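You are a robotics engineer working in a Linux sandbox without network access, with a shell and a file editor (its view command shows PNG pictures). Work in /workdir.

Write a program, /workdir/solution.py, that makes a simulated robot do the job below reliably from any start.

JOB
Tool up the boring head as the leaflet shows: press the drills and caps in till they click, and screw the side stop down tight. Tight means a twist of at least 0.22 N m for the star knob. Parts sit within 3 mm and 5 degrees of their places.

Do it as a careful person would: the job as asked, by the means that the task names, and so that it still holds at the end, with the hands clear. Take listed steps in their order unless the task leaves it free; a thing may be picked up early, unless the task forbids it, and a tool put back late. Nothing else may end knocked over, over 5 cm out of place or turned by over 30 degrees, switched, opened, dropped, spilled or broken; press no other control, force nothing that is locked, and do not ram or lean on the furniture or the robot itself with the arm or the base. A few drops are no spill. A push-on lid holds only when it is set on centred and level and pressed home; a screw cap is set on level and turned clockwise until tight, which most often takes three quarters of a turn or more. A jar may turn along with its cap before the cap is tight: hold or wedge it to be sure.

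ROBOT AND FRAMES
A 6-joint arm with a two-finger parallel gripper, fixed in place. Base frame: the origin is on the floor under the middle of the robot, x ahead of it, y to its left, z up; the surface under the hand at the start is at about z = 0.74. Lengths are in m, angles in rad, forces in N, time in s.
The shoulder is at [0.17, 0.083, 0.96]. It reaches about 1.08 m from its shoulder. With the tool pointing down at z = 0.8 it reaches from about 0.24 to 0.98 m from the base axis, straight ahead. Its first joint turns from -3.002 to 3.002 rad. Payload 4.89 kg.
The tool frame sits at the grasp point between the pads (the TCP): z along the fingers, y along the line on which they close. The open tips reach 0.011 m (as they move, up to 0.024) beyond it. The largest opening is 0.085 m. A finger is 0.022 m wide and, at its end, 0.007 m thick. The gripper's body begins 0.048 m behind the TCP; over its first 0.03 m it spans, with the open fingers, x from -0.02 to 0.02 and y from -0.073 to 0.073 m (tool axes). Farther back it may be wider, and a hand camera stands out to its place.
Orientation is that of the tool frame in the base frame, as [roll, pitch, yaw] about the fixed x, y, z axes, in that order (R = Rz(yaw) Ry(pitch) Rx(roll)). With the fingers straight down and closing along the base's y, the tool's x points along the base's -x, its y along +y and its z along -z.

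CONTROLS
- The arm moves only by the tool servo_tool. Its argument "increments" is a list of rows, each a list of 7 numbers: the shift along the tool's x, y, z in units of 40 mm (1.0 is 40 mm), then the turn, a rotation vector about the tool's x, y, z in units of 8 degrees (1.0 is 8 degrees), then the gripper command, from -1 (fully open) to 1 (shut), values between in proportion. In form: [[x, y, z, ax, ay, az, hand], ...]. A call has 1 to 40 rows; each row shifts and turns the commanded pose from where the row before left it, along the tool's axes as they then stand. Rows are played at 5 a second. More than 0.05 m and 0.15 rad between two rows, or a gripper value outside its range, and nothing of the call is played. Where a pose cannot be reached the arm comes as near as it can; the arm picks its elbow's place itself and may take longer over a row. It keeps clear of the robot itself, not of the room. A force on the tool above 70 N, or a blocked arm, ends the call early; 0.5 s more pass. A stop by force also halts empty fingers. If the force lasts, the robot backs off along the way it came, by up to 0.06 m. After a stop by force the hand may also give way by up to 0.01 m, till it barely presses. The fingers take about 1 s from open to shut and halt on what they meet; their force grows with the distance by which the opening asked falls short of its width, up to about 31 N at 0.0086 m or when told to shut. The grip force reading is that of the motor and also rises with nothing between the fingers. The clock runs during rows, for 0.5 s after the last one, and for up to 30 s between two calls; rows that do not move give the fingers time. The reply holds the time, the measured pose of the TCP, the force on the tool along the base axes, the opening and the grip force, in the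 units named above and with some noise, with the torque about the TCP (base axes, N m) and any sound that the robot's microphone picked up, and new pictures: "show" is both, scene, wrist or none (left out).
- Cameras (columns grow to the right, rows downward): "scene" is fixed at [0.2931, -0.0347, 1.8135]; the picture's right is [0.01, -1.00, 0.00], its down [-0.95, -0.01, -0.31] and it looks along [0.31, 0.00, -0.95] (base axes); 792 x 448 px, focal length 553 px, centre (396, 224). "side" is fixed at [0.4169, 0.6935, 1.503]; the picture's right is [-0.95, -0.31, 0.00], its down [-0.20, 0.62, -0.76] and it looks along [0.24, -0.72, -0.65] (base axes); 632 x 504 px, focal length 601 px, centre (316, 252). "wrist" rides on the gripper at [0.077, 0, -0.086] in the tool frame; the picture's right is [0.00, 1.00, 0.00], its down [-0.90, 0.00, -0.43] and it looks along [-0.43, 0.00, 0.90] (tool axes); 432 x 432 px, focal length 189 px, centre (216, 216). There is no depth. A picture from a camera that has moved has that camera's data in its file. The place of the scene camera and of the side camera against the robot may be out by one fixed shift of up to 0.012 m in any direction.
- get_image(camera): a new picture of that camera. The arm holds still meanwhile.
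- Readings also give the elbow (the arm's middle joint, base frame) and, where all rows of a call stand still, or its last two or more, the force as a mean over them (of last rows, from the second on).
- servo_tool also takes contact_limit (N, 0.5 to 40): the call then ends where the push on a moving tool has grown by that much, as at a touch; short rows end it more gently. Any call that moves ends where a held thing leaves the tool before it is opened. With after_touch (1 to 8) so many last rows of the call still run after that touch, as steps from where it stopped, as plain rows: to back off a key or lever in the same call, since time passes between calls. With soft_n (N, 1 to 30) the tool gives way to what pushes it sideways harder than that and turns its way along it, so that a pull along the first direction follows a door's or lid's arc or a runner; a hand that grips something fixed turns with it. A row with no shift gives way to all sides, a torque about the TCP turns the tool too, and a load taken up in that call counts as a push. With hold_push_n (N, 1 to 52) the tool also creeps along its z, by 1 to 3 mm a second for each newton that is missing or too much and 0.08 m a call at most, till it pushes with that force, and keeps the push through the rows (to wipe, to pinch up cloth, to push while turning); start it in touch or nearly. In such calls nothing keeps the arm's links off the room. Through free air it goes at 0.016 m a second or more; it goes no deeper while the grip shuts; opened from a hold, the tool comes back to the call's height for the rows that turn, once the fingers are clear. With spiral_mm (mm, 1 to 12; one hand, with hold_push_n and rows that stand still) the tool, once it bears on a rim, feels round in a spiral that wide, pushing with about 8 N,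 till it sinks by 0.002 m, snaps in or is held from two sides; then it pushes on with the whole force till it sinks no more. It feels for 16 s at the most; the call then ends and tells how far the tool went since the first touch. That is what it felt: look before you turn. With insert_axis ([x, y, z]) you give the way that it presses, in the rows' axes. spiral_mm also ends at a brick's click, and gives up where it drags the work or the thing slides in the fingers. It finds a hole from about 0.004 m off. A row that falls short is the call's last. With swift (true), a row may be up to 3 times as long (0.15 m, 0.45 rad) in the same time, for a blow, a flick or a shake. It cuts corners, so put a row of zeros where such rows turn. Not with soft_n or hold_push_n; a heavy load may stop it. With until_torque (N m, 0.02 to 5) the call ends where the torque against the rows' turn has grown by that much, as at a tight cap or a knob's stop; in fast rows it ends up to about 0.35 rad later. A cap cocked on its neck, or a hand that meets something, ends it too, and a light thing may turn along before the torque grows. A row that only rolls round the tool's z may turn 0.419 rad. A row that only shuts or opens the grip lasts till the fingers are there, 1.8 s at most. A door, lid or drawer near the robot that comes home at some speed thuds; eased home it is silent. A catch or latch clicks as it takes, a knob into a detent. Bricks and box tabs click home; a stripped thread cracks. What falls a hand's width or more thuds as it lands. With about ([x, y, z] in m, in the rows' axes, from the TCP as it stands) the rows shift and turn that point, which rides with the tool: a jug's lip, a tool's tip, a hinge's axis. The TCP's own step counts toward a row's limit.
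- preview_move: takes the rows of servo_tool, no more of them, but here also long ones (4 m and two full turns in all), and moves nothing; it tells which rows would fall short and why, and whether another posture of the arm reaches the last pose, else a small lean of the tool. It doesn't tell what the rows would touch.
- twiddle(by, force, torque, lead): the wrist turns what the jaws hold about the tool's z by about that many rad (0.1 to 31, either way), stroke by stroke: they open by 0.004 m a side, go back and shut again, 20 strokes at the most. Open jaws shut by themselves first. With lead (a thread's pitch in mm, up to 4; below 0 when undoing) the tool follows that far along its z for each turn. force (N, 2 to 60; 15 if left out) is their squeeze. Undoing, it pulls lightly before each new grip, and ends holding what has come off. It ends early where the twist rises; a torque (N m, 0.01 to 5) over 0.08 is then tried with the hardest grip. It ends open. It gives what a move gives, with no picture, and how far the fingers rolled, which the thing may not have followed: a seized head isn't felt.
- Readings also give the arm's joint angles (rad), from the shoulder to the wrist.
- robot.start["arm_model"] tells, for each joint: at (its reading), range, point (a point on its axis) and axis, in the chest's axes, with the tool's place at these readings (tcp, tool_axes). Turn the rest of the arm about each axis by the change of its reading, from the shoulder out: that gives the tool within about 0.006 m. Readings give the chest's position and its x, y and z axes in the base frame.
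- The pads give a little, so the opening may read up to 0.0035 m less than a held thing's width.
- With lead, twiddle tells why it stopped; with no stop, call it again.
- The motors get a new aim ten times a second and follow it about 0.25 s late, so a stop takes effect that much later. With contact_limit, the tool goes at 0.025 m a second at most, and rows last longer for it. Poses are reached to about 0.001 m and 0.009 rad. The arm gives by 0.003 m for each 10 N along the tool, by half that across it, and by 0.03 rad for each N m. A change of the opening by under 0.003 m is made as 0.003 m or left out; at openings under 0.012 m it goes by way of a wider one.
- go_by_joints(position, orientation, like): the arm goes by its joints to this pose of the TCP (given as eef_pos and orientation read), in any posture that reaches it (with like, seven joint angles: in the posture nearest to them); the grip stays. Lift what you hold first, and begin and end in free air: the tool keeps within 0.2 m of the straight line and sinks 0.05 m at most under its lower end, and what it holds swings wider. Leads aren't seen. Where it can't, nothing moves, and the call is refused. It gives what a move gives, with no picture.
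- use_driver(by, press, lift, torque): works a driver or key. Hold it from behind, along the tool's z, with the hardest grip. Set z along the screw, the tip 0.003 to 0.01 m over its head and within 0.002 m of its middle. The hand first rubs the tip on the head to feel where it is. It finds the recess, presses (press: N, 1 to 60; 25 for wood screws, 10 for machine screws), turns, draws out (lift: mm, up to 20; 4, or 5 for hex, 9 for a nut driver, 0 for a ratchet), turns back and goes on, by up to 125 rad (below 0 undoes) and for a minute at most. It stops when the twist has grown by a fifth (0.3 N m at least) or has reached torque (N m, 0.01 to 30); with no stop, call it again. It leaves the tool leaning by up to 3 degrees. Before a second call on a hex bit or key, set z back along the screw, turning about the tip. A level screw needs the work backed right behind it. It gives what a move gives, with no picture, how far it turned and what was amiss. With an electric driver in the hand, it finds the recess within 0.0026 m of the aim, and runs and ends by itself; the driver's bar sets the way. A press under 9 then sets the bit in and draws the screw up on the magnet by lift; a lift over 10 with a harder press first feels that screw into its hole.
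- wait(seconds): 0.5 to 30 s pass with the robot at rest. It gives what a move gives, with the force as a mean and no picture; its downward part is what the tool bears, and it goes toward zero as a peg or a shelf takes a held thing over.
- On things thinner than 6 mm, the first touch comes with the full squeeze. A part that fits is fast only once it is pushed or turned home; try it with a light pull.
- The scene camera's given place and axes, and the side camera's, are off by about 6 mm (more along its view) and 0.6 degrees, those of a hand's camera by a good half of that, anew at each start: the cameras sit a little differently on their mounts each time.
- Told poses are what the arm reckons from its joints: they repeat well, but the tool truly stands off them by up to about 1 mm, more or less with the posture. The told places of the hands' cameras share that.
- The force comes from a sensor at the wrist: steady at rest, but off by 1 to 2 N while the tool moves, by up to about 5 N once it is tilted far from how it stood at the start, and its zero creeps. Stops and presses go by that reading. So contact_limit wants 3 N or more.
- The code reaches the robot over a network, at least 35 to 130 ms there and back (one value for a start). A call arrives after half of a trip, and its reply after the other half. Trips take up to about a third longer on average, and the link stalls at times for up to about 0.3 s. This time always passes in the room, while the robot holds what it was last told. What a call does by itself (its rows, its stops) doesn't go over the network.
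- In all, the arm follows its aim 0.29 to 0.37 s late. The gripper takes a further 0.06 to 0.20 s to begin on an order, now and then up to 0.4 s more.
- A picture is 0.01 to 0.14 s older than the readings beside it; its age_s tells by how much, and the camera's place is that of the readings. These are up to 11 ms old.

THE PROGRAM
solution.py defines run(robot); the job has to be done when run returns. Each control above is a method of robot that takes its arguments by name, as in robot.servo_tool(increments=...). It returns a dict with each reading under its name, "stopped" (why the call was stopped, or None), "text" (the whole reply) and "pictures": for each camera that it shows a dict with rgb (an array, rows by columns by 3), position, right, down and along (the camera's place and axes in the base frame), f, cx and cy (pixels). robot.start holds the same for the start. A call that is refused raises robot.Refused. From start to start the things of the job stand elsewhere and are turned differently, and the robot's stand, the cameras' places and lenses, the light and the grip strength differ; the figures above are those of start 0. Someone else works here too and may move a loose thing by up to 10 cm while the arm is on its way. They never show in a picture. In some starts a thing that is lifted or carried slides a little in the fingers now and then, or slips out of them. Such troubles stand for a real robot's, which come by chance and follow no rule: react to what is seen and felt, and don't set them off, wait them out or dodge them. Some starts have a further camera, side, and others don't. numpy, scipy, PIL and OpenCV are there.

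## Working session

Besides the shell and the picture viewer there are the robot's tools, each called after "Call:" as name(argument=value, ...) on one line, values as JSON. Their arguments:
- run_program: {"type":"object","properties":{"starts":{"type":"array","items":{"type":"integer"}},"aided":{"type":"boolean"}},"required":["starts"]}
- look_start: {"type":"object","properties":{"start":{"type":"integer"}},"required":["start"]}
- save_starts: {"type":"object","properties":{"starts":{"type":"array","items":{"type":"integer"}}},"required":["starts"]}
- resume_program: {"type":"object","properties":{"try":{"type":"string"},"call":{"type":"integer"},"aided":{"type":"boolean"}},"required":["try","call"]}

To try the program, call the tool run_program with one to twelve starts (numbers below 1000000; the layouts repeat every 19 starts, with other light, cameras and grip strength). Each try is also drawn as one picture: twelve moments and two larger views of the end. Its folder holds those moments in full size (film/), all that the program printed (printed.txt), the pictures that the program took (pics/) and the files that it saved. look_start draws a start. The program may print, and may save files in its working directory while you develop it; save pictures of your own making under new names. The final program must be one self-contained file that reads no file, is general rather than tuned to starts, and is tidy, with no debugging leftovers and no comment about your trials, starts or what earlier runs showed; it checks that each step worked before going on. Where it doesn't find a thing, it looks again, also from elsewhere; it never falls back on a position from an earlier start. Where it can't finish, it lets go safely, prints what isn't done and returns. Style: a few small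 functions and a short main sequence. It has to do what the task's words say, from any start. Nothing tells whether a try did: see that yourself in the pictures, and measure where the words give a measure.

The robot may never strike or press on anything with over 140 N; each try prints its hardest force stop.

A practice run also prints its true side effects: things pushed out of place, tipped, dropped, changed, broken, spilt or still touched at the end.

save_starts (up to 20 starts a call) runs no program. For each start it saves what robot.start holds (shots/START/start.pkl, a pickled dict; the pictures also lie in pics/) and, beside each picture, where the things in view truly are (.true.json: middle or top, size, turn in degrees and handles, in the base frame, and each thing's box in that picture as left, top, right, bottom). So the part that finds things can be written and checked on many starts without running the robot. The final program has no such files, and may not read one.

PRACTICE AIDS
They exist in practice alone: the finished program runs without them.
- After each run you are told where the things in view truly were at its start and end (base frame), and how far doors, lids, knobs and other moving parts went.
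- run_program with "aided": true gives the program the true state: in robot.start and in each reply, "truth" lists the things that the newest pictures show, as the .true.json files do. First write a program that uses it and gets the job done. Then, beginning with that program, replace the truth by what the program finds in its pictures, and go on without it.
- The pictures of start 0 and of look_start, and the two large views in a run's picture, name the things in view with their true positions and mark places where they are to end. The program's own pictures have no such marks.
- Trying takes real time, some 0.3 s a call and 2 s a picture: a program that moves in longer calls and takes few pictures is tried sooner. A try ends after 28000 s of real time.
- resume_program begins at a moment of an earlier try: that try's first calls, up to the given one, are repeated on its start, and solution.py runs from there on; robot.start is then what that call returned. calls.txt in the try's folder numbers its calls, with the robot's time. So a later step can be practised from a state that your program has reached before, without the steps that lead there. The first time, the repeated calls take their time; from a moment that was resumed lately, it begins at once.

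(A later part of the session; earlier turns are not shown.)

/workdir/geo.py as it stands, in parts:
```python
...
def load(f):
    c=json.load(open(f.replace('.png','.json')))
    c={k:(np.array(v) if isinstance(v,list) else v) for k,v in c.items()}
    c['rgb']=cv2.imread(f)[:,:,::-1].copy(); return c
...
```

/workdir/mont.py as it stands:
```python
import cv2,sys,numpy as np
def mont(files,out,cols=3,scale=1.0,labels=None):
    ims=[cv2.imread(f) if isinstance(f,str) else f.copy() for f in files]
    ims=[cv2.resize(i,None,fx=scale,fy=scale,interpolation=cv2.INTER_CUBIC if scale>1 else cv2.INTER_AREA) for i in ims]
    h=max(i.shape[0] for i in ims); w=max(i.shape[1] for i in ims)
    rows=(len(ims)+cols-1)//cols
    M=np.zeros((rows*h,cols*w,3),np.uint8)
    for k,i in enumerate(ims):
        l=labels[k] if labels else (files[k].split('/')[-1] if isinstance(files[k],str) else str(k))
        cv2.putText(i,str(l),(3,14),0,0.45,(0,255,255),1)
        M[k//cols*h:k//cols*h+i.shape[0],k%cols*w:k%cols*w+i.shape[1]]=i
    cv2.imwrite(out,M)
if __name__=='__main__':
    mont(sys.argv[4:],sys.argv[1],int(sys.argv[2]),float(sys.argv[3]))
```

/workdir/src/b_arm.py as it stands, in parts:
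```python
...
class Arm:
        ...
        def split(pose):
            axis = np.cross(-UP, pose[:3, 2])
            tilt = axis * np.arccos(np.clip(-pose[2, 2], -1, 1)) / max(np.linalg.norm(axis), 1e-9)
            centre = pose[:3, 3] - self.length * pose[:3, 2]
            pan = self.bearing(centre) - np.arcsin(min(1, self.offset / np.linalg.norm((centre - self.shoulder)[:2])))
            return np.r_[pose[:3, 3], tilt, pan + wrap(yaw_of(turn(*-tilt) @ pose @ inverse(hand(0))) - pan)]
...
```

Call:
run_program(starts=[0,1,2,3,5,6,8,11,13,15,16,17], aided=true)

```text
start 0: the program ran to its end; ended at 72 s after 42 calls; force stops 0; side effects: none; picture: runs/009_start0/film.png
truly, at the start (base frame, m): side stop middle [0.539, -0.009, 0.754], turned -24.0 degrees; thick black drill middle [0.75, 0.244, 0.786], turned -90.0 degrees; medium orange drill middle [0.75, -0.302, 0.786], turned -90.0 degrees; blanking cap middle [0.764, 0.153, 0.75], turned 39.0 degrees; thin orange drill middle [0.75, 0.202, 0.786], turned -90.0 degrees; thin black drill middle [0.75, -0.386, 0.786], turned -90.0 degrees; blanking cap middle [0.611, -0.071, 0.75], turned 56.0 degrees; medium black drill middle [0.75, 0.328, 0.786], turned -90.0 degrees; thick orange drill middle [0.75, -0.344, 0.786], turned -90.0 degrees; star knob middle [0.574, -0.139, 0.756], turned 132.0 degrees
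truly, at the end (base frame, m): side stop middle [0.539, -0.009, 0.754], turned -24.0 degrees; thick black drill middle [0.75, 0.244, 0.786], turned -90.0 degrees; medium orange drill middle [0.75, -0.302, 0.786], turned -90.0 degrees; blanking cap middle [0.764, 0.153, 0.75], turned 39.0 degrees; thin orange drill middle [0.75, 0.202, 0.786], turned -90.0 degrees; thin black drill middle [0.75, -0.386, 0.786], turned -90.0 degrees; blanking cap middle [0.611, -0.071, 0.75], turned 56.0 degrees; medium black drill middle [0.75, 0.328, 0.786], turned -90.0 degrees; thick orange drill middle [0.75, -0.344, 0.786], turned -90.0 degrees; star knob middle [0.574, -0.139, 0.756], turned 132.0 degrees; leaflet middle [0.974, -0.254, 0.873], turned -105.0 degrees

start 1: the program ran to its end; ended at 80 s after 42 calls; force stops 0; side effects: none; picture: runs/009_start1/film.png
truly, at the start (base frame, m): side stop middle [0.725, 0.116, 0.754], turned 30.0 degrees; thick black drill middle [0.9, 0.294, 0.786], turned -90.0 degrees; medium orange drill middle [0.9, -0.252, 0.786], turned -90.0 degrees; blanking cap middle [0.984, 0.267, 0.75], turned -115.0 degrees; thin orange drill middle [0.9, 0.252, 0.786], turned -90.0 degrees; thin black drill middle [0.9, -0.336, 0.786], turned -90.0 degrees; blanking cap middle [0.978, -0.006, 0.75], turned -123.0 degrees; medium black drill middle [0.9, 0.378, 0.786], turned -90.0 degrees; thick orange drill middle [0.9, -0.294, 0.786], turned -90.0 degrees; star knob middle [0.791, -0.392, 0.756], turned 76.0 degrees
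truly, at the end (base frame, m): side stop middle [0.725, 0.116, 0.754], turned 30.0 degrees; thick black drill middle [0.9, 0.294, 0.786], turned -90.0 degrees; medium orange drill middle [0.9, -0.252, 0.786], turned -90.0 degrees; blanking cap middle [0.984, 0.267, 0.75], turned -115.0 degrees; thin orange drill middle [0.9, 0.252, 0.786], turned -90.0 degrees; thin black drill middle [0.9, -0.336, 0.786], turned -90.0 degrees; blanking cap middle [0.978, -0.006, 0.75], turned -123.0 degrees; medium black drill middle [0.9, 0.378, 0.786], turned -90.0 degrees; thick orange drill middle [0.9, -0.294, 0.786], turned -90.0 degrees; star knob middle [0.791, -0.392, 0.756], turned 76.0 degrees; leaflet middle [1.173, -0.179, 0.873], turned -82.0 degrees

start 2: the program ran to its end; ended at 75 s after 42 calls; force stops 0; side effects: none; picture: runs/009_start2/film.png
truly, at the start (base frame, m): side stop middle [0.646, 0.045, 0.754], turned -37.0 degrees; thick black drill middle [0.9, 0.294, 0.786], turned -90.0 degrees; medium orange drill middle [0.9, -0.252, 0.786], turned -90.0 degrees; blanking cap middle [0.783, 0.297, 0.75], turned 87.0 degrees; thin orange drill middle [0.9, 0.252, 0.786], turned -90.0 degrees; thin black drill middle [0.9, -0.336, 0.786], turned -90.0 degrees; blanking cap middle [0.819, -0.5, 0.75], turned -3.0 degrees; medium black drill middle [0.9, 0.378, 0.786], turned -90.0 degrees; thick orange drill middle [0.9, -0.294, 0.786], turned -90.0 degrees; star knob middle [0.99, -0.286, 0.756], turned 169.0 degrees
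truly, at the end (base frame, m): side stop middle [0.646, 0.045, 0.754], turned -37.0 degrees; thick black drill middle [0.9, 0.294, 0.786], turned -90.0 degrees; medium orange drill middle [0.9, -0.252, 0.786], turned -90.0 degrees; blanking cap middle [0.783, 0.297, 0.75], turned 87.0 degrees; thin orange drill middle [0.9, 0.252, 0.786], turned -90.0 degrees; thin black drill middle [0.9, -0.336, 0.786], turned -90.0 degrees; blanking cap middle [0.819, -0.5, 0.75], turned -3.0 degrees; medium black drill middle [0.9, 0.378, 0.786], turned -90.0 degrees; thick orange drill middle [0.9, -0.294, 0.786], turned -90.0 degrees; star knob middle [0.99, -0.286, 0.756], turned 169.0 degrees; leaflet middle [1.156, -0.189, 0.873], turned -91.0 degrees

start 3: the program ran to its end; ended at 72 s after 42 calls; force stops 0; side effects: none; picture: runs/009_start3/film.png
truly, at the start (base frame, m): side stop middle [0.73, 0.318, 0.754], turned -168.0 degrees; thick black drill middle [0.9, 0.394, 0.786], turned -90.0 degrees; medium orange drill middle [0.9, -0.152, 0.786], turned -90.0 degrees; blanking cap middle [0.72, 0.115, 0.75], turned -63.0 degrees; thin orange drill middle [0.9, 0.352, 0.786], turned -90.0 degrees; thin black drill middle [0.9, -0.236, 0.786], turned -90.0 degrees; blanking cap middle [1.0, -0.002, 0.75], turned -80.0 degrees; medium black drill middle [0.9, 0.478, 0.786], turned -90.0 degrees; thick orange drill middle [0.9, -0.194, 0.786], turned -90.0 degrees; star knob middle [1.013, -0.157, 0.756], turned 13.0 degrees
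truly, at the end (base frame, m): side stop middle [0.73, 0.318, 0.754], turned -168.0 degrees; thick black drill middle [0.9, 0.394, 0.786], turned -90.0 degrees; medium orange drill middle [0.9, -0.152, 0.786], turned -90.0 degrees; blanking cap middle [0.72, 0.115, 0.75], turned -63.0 degrees; thin orange drill middle [0.9, 0.352, 0.786], turned -90.0 degrees; thin black drill middle [0.9, -0.236, 0.786], turned -90.0 degrees; blanking cap middle [1.0, -0.002, 0.75], turned -80.0 degrees; medium black drill middle [0.9, 0.478, 0.786], turned -90.0 degrees; thick orange drill middle [0.9, -0.194, 0.786], turned -90.0 degrees; star knob middle [1.013, -0.157, 0.756], turned 13.0 degrees; leaflet middle [1.169, -0.075, 0.873], turned -96.0 degrees

start 5: the program ran to its end; ended at 77 s after 42 calls; force stops 0; side effects: none; picture: runs/009_start5/film.png
truly, at the start (base frame, m): side stop middle [0.676, -0.017, 0.754], turned -79.0 degrees; thick black drill middle [0.8, 0.294, 0.786], turned -90.0 degrees; medium orange drill middle [0.8, -0.252, 0.786], turned -90.0 degrees; blanking cap middle [0.694, 0.277, 0.75], turned 128.0 degrees; thin orange drill middle [0.8, 0.252, 0.786], turned -90.0 degrees; thin black drill middle [0.8, -0.336, 0.786], turned -90.0 degrees; blanking cap middle [0.67, -0.339, 0.75], turned -178.0 degrees; medium black drill middle [0.8, 0.378, 0.786], turned -90.0 degrees; thick orange drill middle [0.8, -0.294, 0.786], turned -90.0 degrees; star knob middle [0.627, -0.253, 0.756], turned -158.0 degrees
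truly, at the end (base frame, m): side stop middle [0.676, -0.017, 0.754], turned -79.0 degrees; thick black drill middle [0.8, 0.294, 0.786], turned -90.0 degrees; medium orange drill middle [0.8, -0.252, 0.786], turned -90.0 degrees; blanking cap middle [0.694, 0.277, 0.75], turned 128.0 degrees; thin orange drill middle [0.8, 0.252, 0.786], turned -90.0 degrees; thin black drill middle [0.8, -0.336, 0.786], turned -90.0 degrees; blanking cap middle [0.67, -0.339, 0.75], turned -178.0 degrees; medium black drill middle [0.8, 0.378, 0.786], turned -90.0 degrees; thick orange drill middle [0.8, -0.294, 0.786], turned -90.0 degrees; star knob middle [0.627, -0.253, 0.756], turned -158.0 degrees; leaflet middle [1.028, -0.226, 0.873], turned -86.0 degrees

start 6: the program ran to its end; ended at 77 s after 42 calls; force stops 0; side effects: none; picture: runs/009_start6/film.png
truly, at the start (base frame, m): side stop middle [0.72, 0.139, 0.754], turned -138.0 degrees; thick black drill middle [0.85, 0.294, 0.786], turned -90.0 degrees; medium orange drill middle [0.85, -0.252, 0.786], turned -90.0 degrees; blanking cap middle [0.948, 0.09, 0.75], turned -107.0 degrees; thin orange drill middle [0.85, 0.252, 0.786], turned -90.0 degrees; thin black drill middle [0.85, -0.336, 0.786], turned -90.0 degrees; blanking cap middle [0.689, -0.016, 0.75], turned -178.0 degrees; medium black drill middle [0.85, 0.378, 0.786], turned -90.0 degrees; thick orange drill middle [0.85, -0.294, 0.786], turned -90.0 degrees; star knob middle [0.772, 0.04, 0.756], turned 8.0 degrees
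truly, at the end (base frame, m): side stop middle [0.72, 0.139, 0.754], turned -138.0 degrees; thick black drill middle [0.85, 0.294, 0.786], turned -90.0 degrees; medium orange drill middle [0.85, -0.252, 0.786], turned -90.0 degrees; blanking cap middle [0.948, 0.09, 0.75], turned -107.0 degrees; thin orange drill middle [0.85, 0.252, 0.786], turned -90.0 degrees; thin black drill middle [0.85, -0.336, 0.786], turned -90.0 degrees; blanking cap middle [0.689, -0.016, 0.75], turned -178.0 degrees; medium black drill middle [0.85, 0.378, 0.786], turned -90.0 degrees; thick orange drill middle [0.85, -0.294, 0.786], turned -90.0 degrees; star knob middle [0.772, 0.04, 0.756], turned 8.0 degrees; leaflet middle [1.009, -0.174, 0.873], turned -97.0 degrees; set-up card middle [0.996, 0.315, 0.829], turned -74.0 degrees

start 8: the program ran to its end; ended at 77 s after 42 calls; force stops 0; side effects: none; picture: runs/009_start8/film.png
truly, at the start (base frame, m): side stop middle [0.667, 0.27, 0.754], turned 78.0 degrees; thick black drill middle [0.8, 0.344, 0.786], turned -90.0 degrees; medium orange drill middle [0.8, -0.202, 0.786], turned -90.0 degrees; blanking cap middle [0.7, 0.104, 0.75], turned -8.0 degrees; thin orange drill middle [0.8, 0.302, 0.786], turned -90.0 degrees; thin black drill middle [0.8, -0.286, 0.786], turned -90.0 degrees; blanking cap middle [0.694, -0.163, 0.75], turned 119.0 degrees; medium black drill middle [0.8, 0.428, 0.786], turned -90.0 degrees; thick orange drill middle [0.8, -0.244, 0.786], turned -90.0 degrees; star knob middle [0.843, -0.024, 0.756], turned 17.0 degrees
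truly, at the end (base frame, m): side stop middle [0.667, 0.27, 0.754], turned 78.0 degrees; thick black drill middle [0.8, 0.344, 0.786], turned -90.0 degrees; medium orange drill middle [0.8, -0.202, 0.786], turned -90.0 degrees; blanking cap middle [0.7, 0.104, 0.75], turned -8.0 degrees; thin orange drill middle [0.8, 0.302, 0.786], turned -90.0 degrees; thin black drill middle [0.8, -0.286, 0.786], turned -90.0 degrees; blanking cap middle [0.694, -0.163, 0.75], turned 119.0 degrees; medium black drill middle [0.8, 0.428, 0.786], turned -90.0 degrees; thick orange drill middle [0.8, -0.244, 0.786], turned -90.0 degrees; star knob middle [0.843, -0.024, 0.756], turned 17.0 degrees; leaflet middle [1.01, -0.119, 0.873], turned -87.0 degrees; set-up card middle [1.074, 0.321, 0.829], turned -84.0 degrees

start 11: the program ran to its end; ended at 68 s after 42 calls; force stops 0; side effects: none; picture: runs/009_start11/film.png
truly, at the start (base frame, m): side stop middle [0.562, 0.024, 0.754], turned -7.0 degrees; thick black drill middle [0.8, 0.294, 0.786], turned -90.0 degrees; medium orange drill middle [0.8, -0.252, 0.786], turned -90.0 degrees; blanking cap middle [0.9, 0.42, 0.75], turned 152.0 degrees; thin orange drill middle [0.8, 0.252, 0.786], turned -90.0 degrees; thin black drill middle [0.8, -0.336, 0.786], turned -90.0 degrees; blanking cap middle [0.83, -0.208, 0.75], turned 82.0 degrees; medium black drill middle [0.8, 0.378, 0.786], turned -90.0 degrees; thick orange drill middle [0.8, -0.294, 0.786], turned -90.0 degrees; star knob middle [0.894, -0.245, 0.756], turned 87.0 degrees
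truly, at the end (base frame, m): side stop middle [0.479, -0.009, 0.754], turned -9.0 degrees; thick black drill middle [0.8, 0.294, 0.786], turned -90.0 degrees; medium orange drill middle [0.8, -0.252, 0.786], turned -90.0 degrees; blanking cap middle [0.9, 0.42, 0.75], turned 152.0 degrees; thin orange drill middle [0.8, 0.252, 0.786], turned -90.0 degrees; thin black drill middle [0.8, -0.336, 0.786], turned -90.0 degrees; blanking cap middle [0.83, -0.208, 0.75], turned 82.0 degrees; medium black drill middle [0.8, 0.378, 0.786], turned -90.0 degrees; thick orange drill middle [0.8, -0.294, 0.786], turned -90.0 degrees; star knob middle [0.894, -0.245, 0.756], turned 87.0 degrees; leaflet middle [1.048, -0.154, 0.873], turned -94.0 degrees

start 13: the program ran to its end; ended at 74 s after 42 calls; force stops 0; side effects: none; picture: runs/009_start13/film.png
truly, at the start (base frame, m): side stop middle [0.584, 0.459, 0.754], turned -117.0 degrees; thick black drill middle [0.8, 0.394, 0.786], turned -90.0 degrees; medium orange drill middle [0.8, -0.152, 0.786], turned -90.0 degrees; blanking cap middle [0.874, 0.137, 0.75], turned 13.0 degrees; thin orange drill middle [0.8, 0.352, 0.786], turned -90.0 degrees; thin black drill middle [0.8, -0.236, 0.786], turned -90.0 degrees; blanking cap middle [0.865, 0.051, 0.75], turned -121.0 degrees; medium black drill middle [0.8, 0.478, 0.786], turned -90.0 degrees; thick orange drill middle [0.8, -0.194, 0.786], turned -90.0 degrees; star knob middle [0.717, 0.018, 0.756], turned 167.0 degrees
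truly, at the end (base frame, m): side stop middle [0.584, 0.459, 0.754], turned -117.0 degrees; thick black drill middle [0.8, 0.394, 0.786], turned -90.0 degrees; medium orange drill middle [0.8, -0.152, 0.786], turned -90.0 degrees; blanking cap middle [0.874, 0.137, 0.75], turned 13.0 degrees; thin orange drill middle [0.8, 0.352, 0.786], turned -90.0 degrees; thin black drill middle [0.8, -0.236, 0.786], turned -90.0 degrees; blanking cap middle [0.865, 0.051, 0.75], turned -121.0 degrees; medium black drill middle [0.8, 0.478, 0.786], turned -90.0 degrees; thick orange drill middle [0.8, -0.194, 0.786], turned -90.0 degrees; star knob middle [0.717, 0.018, 0.756], turned 167.0 degrees; leaflet middle [1.034, -0.05, 0.873], turned -85.0 degrees

start 15: the program ran to its end; ended at 76 s after 42 calls; force stops 0; side effects: none; picture: runs/009_start15/film.png
truly, at the start (base frame, m): side stop middle [0.419, 0.804, 0.754], turned -4.0 degrees; thick black drill middle [0.429, 0.632, 0.786], turned -45.0 degrees; medium orange drill middle [0.815, 0.246, 0.786], turned -45.0 degrees; blanking cap middle [0.562, 0.641, 0.75], turned 43.0 degrees; thin orange drill middle [0.458, 0.602, 0.786], turned -45.0 degrees; thin black drill middle [0.874, 0.187, 0.786], turned -45.0 degrees; blanking cap middle [0.628, 0.263, 0.75], turned 12.0 degrees; medium black drill middle [0.369, 0.692, 0.786], turned -45.0 degrees; thick orange drill middle [0.844, 0.216, 0.786], turned -45.0 degrees; star knob middle [0.584, 0.354, 0.756], turned 96.0 degrees
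truly, at the end (base frame, m): side stop middle [0.419, 0.804, 0.754], turned -4.0 degrees; thick black drill middle [0.429, 0.632, 0.786], turned -45.0 degrees; medium orange drill middle [0.815, 0.246, 0.786], turned -45.0 degrees; blanking cap middle [0.562, 0.641, 0.75], turned 43.0 degrees; thin orange drill middle [0.458, 0.602, 0.786], turned -45.0 degrees; thin black drill middle [0.874, 0.187, 0.786], turned -45.0 degrees; blanking cap middle [0.628, 0.263, 0.75], turned 12.0 degrees; medium black drill middle [0.369, 0.692, 0.786], turned -45.0 degrees; thick orange drill middle [0.844, 0.216, 0.786], turned -45.0 degrees; star knob middle [0.584, 0.354, 0.756], turned 96.0 degrees; leaflet middle [0.887, 0.389, 0.873], turned -48.0 degrees; set-up card middle [0.666, 0.788, 0.829], turned -32.0 degrees

start 16: the program ran to its end; ended at 72 s after 42 calls; force stops 0; side effects: none; picture: runs/009_start16/film.png
truly, at the start (base frame, m): side stop middle [0.72, 0.3, 0.754], turned 149.0 degrees; thick black drill middle [0.9, 0.344, 0.786], turned -90.0 degrees; medium orange drill middle [0.9, -0.202, 0.786], turned -90.0 degrees; blanking cap middle [0.97, 0.085, 0.75], turned -123.0 degrees; thin orange drill middle [0.9, 0.302, 0.786], turned -90.0 degrees; thin black drill middle [0.9, -0.286, 0.786], turned -90.0 degrees; blanking cap middle [0.978, 0.004, 0.75], turned -155.0 degrees; medium black drill middle [0.9, 0.428, 0.786], turned -90.0 degrees; thick orange drill middle [0.9, -0.244, 0.786], turned -90.0 degrees; star knob middle [0.65, -0.134, 0.756], turned 113.0 degrees
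truly, at the end (base frame, m): side stop middle [0.72, 0.3, 0.754], turned 149.0 degrees; thick black drill middle [0.9, 0.344, 0.786], turned -90.0 degrees; medium orange drill middle [0.9, -0.202, 0.786], turned -90.0 degrees; blanking cap middle [0.956, 0.021, 0.75], turned -26.0 degrees; thin orange drill middle [0.9, 0.302, 0.786], turned -90.0 degrees; thin black drill middle [0.9, -0.286, 0.786], turned -90.0 degrees; blanking cap middle [0.978, 0.004, 0.75], turned -155.0 degrees; medium black drill middle [0.9, 0.428, 0.786], turned -90.0 degrees; thick orange drill middle [0.9, -0.244, 0.786], turned -90.0 degrees; star knob middle [0.65, -0.134, 0.756], turned 113.0 degrees

start 17: the program ran to its end; ended at 80 s after 42 calls; force stops 0; side effects: none; picture: runs/009_start17/film.png
truly, at the start (base frame, m): side stop middle [0.739, 0.398, 0.754], turned 125.0 degrees; thick black drill middle [0.9, 0.344, 0.786], turned -90.0 degrees; medium orange drill middle [0.9, -0.202, 0.786], turned -90.0 degrees; blanking cap middle [0.967, 0.245, 0.75], turned -169.0 degrees; thin orange drill middle [0.9, 0.302, 0.786], turned -90.0 degrees; thin black drill middle [0.9, -0.286, 0.786], turned -90.0 degrees; blanking cap middle [0.77, -0.249, 0.75], turned -98.0 degrees; medium black drill middle [0.9, 0.428, 0.786], turned -90.0 degrees; thick orange drill middle [0.9, -0.244, 0.786], turned -90.0 degrees; star knob middle [0.97, -0.352, 0.756], turned -56.0 degrees
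truly, at the end (base frame, m): side stop middle [0.739, 0.398, 0.754], turned 125.0 degrees; thick black drill middle [0.9, 0.344, 0.786], turned -90.0 degrees; medium orange drill middle [0.9, -0.202, 0.786], turned -90.0 degrees; blanking cap middle [0.967, 0.245, 0.75], turned -169.0 degrees; thin orange drill middle [0.9, 0.302, 0.786], turned -90.0 degrees; thin black drill middle [0.9, -0.286, 0.786], turned -90.0 degrees; blanking cap middle [0.77, -0.249, 0.75], turned -98.0 degrees; medium black drill middle [0.9, 0.428, 0.786], turned -90.0 degrees; thick orange drill middle [0.9, -0.244, 0.786], turned -90.0 degrees; star knob middle [0.97, -0.352, 0.756], turned -56.0 degrees; leaflet middle [1.16, -0.147, 0.873], turned -94.0 degrees
```

```bash
cd /workdir
cat > data.py <<'EOF'
import pickle,glob,numpy as np
np.set_printoptions(precision=4,suppress=True,linewidth=170)
def logs():
    out={}
    for f in glob.glob('runs/009_start*/log.pkl')+['runs/007_start9/log.pkl']:
        out[int(f.split('start')[1].split('/')[0])]=pickle.load(open(f,'rb'))
    return dict(sorted(out.items()))
EOF
python3 - <<'EOF'
from data import *
from mont import mont
import cv2
D=logs()
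ims=[];lab=[]
for s,L in D.items():
    for k,(t,p,P,T) in enumerate([l for l in L if l[0]=='blanking cap']):
        ims.append(p['rgb'][115:235,156:276,::-1]); lab.append(f'{s}')
mont(ims,'v/a.png',10,1.3,lab)
ims=[];lab=[]
for s in (5,6,9,11):
    for k,(t,p,P,T) in enumerate([l for l in D[s] if l[0]=='survey']):
        ims.append(p['rgb'][:330,:,::-1]); lab.append(f'{s}')
mont(ims,'v/b.png',3,1.0,lab)
EOF
```

```text
(no output)
```

View /workdir/v/a.png

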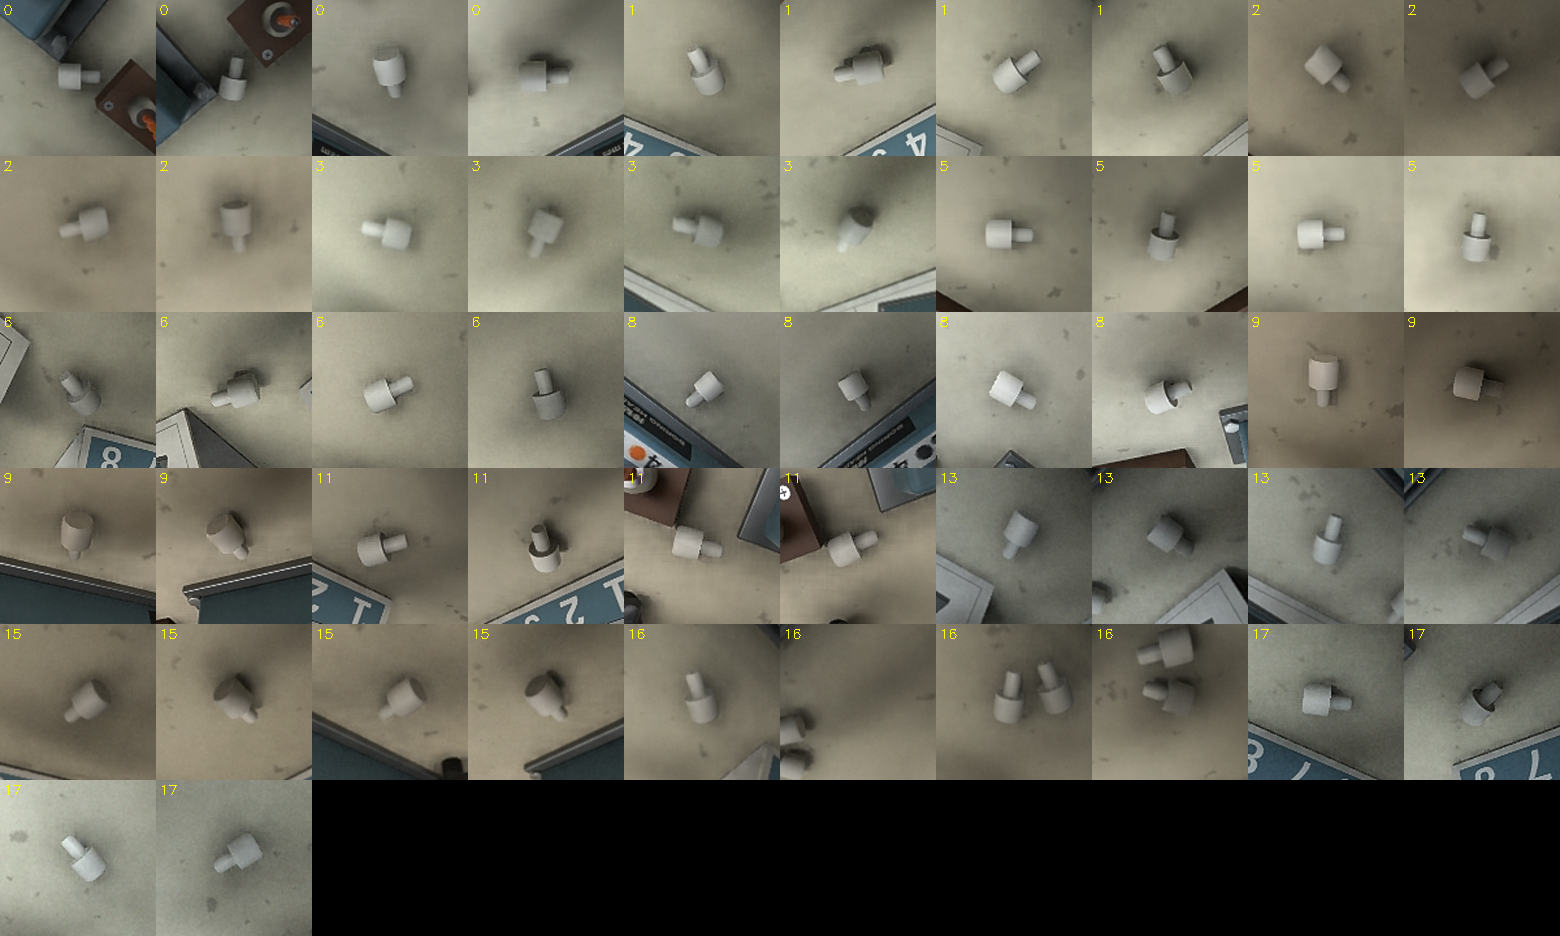

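View /workdir/v/b.png

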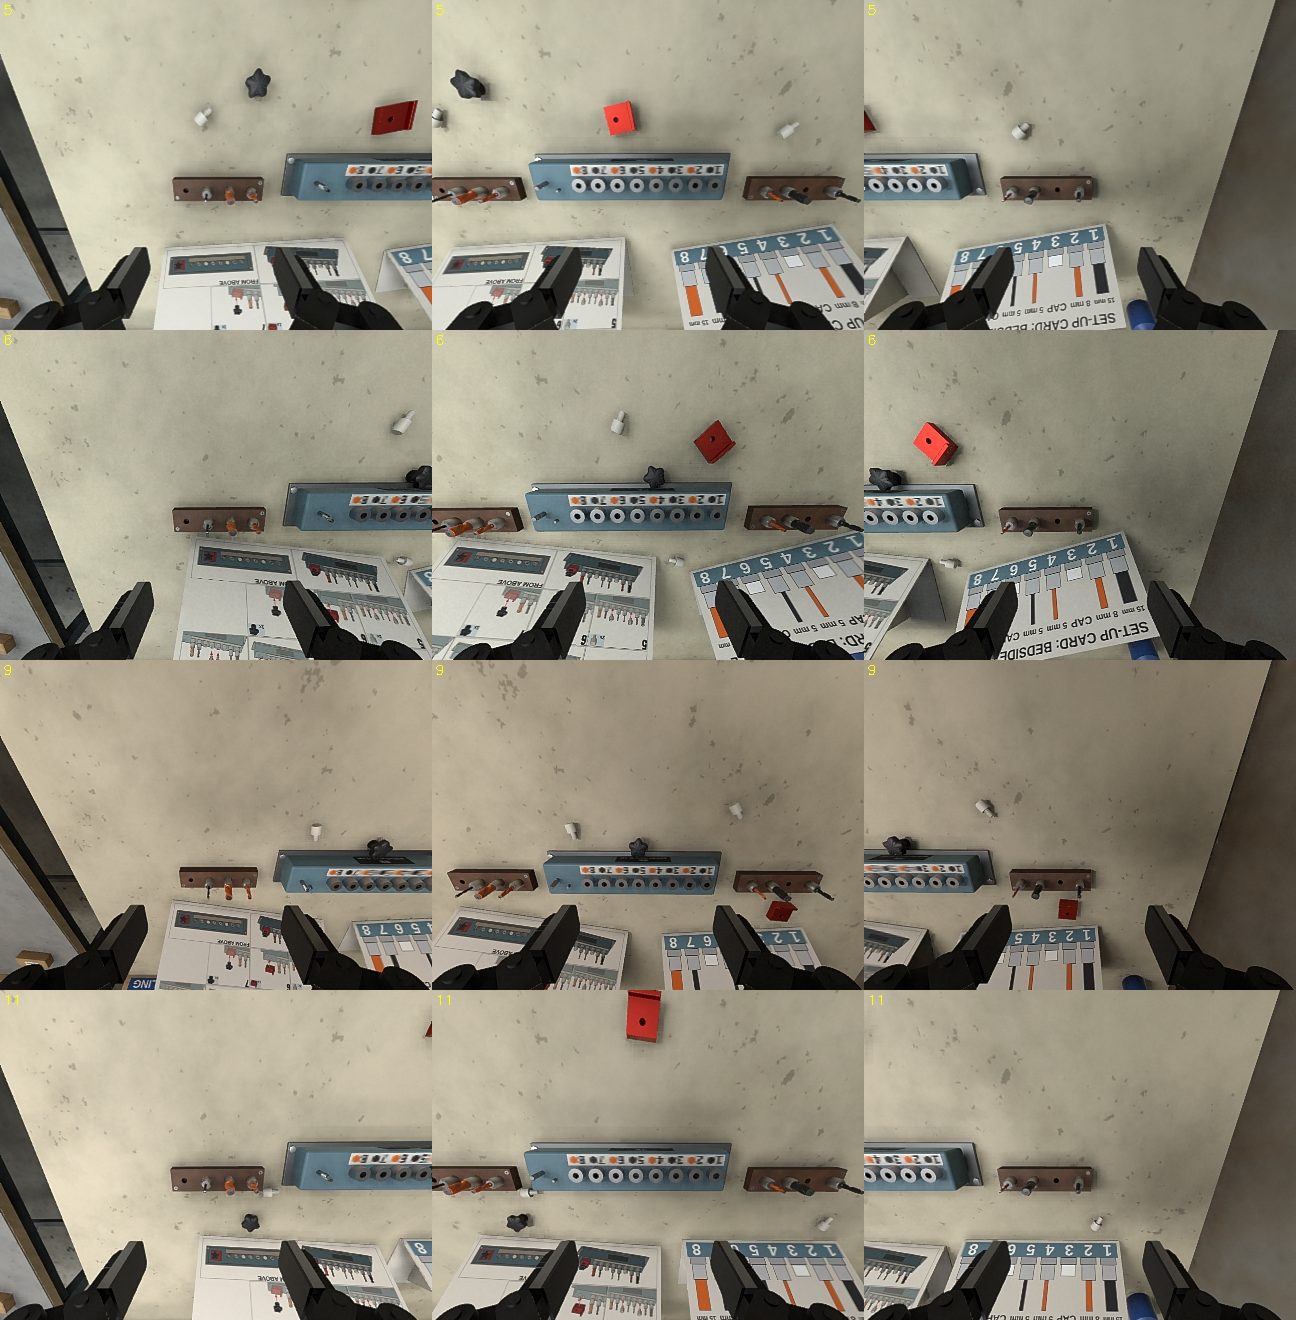

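```bash
cd /workdir && python3 - <<'EOF'
from data import *
from mont import mont
import cv2
D=logs()
def feat(rgb):
    L=np.log(cv2.GaussianBlur(rgb.astype(np.float32),(0,0),0.7)+4)
    b=L[...,2]-(L[...,0]+L[...,1])/2; r=L[...,0]-L[...,1]
    return b,r,L.mean(-1)
ims=[];lab=[]
for s,L in D.items():
    for k,(t,p,P,T) in enumerate([l for l in L if l[0]=='blanking cap']):
        b,r,v=feat(p['rgb']); b=b-np.median(b[:200])
        im=np.clip(b*1000+60,0,255).astype(np.uint8)[115:235,156:276]
        ims.append(cv2.cvtColor(im,cv2.COLOR_GRAY2BGR)); lab.append(f'{s}')
mont(ims,'v/a.png',10,1.3,lab)
ims=[];lab=[]
for s in (2,6,9,13):
    for k,(t,p,P,T) in enumerate([l for l in D[s] if l[0] in('survey','park')]):
        if k in (1,3): continue
        b,r,v=feat(p['rgb']); m=np.median(b[:200]) if k else np.median(b[150:350,200:600]); b=b-m
        im=np.clip(b*1000+60,0,255).astype(np.uint8)[:330]
        ims.append(cv2.cvtColor(im,cv2.COLOR_GRAY2BGR)); lab.append(f'{s}')
cv2.imwrite('v/b.png',np.vstack([np.hstack(ims[k:k+2]) for k in range(0,8,2)]))
EOF
```

```text
(no output)
```

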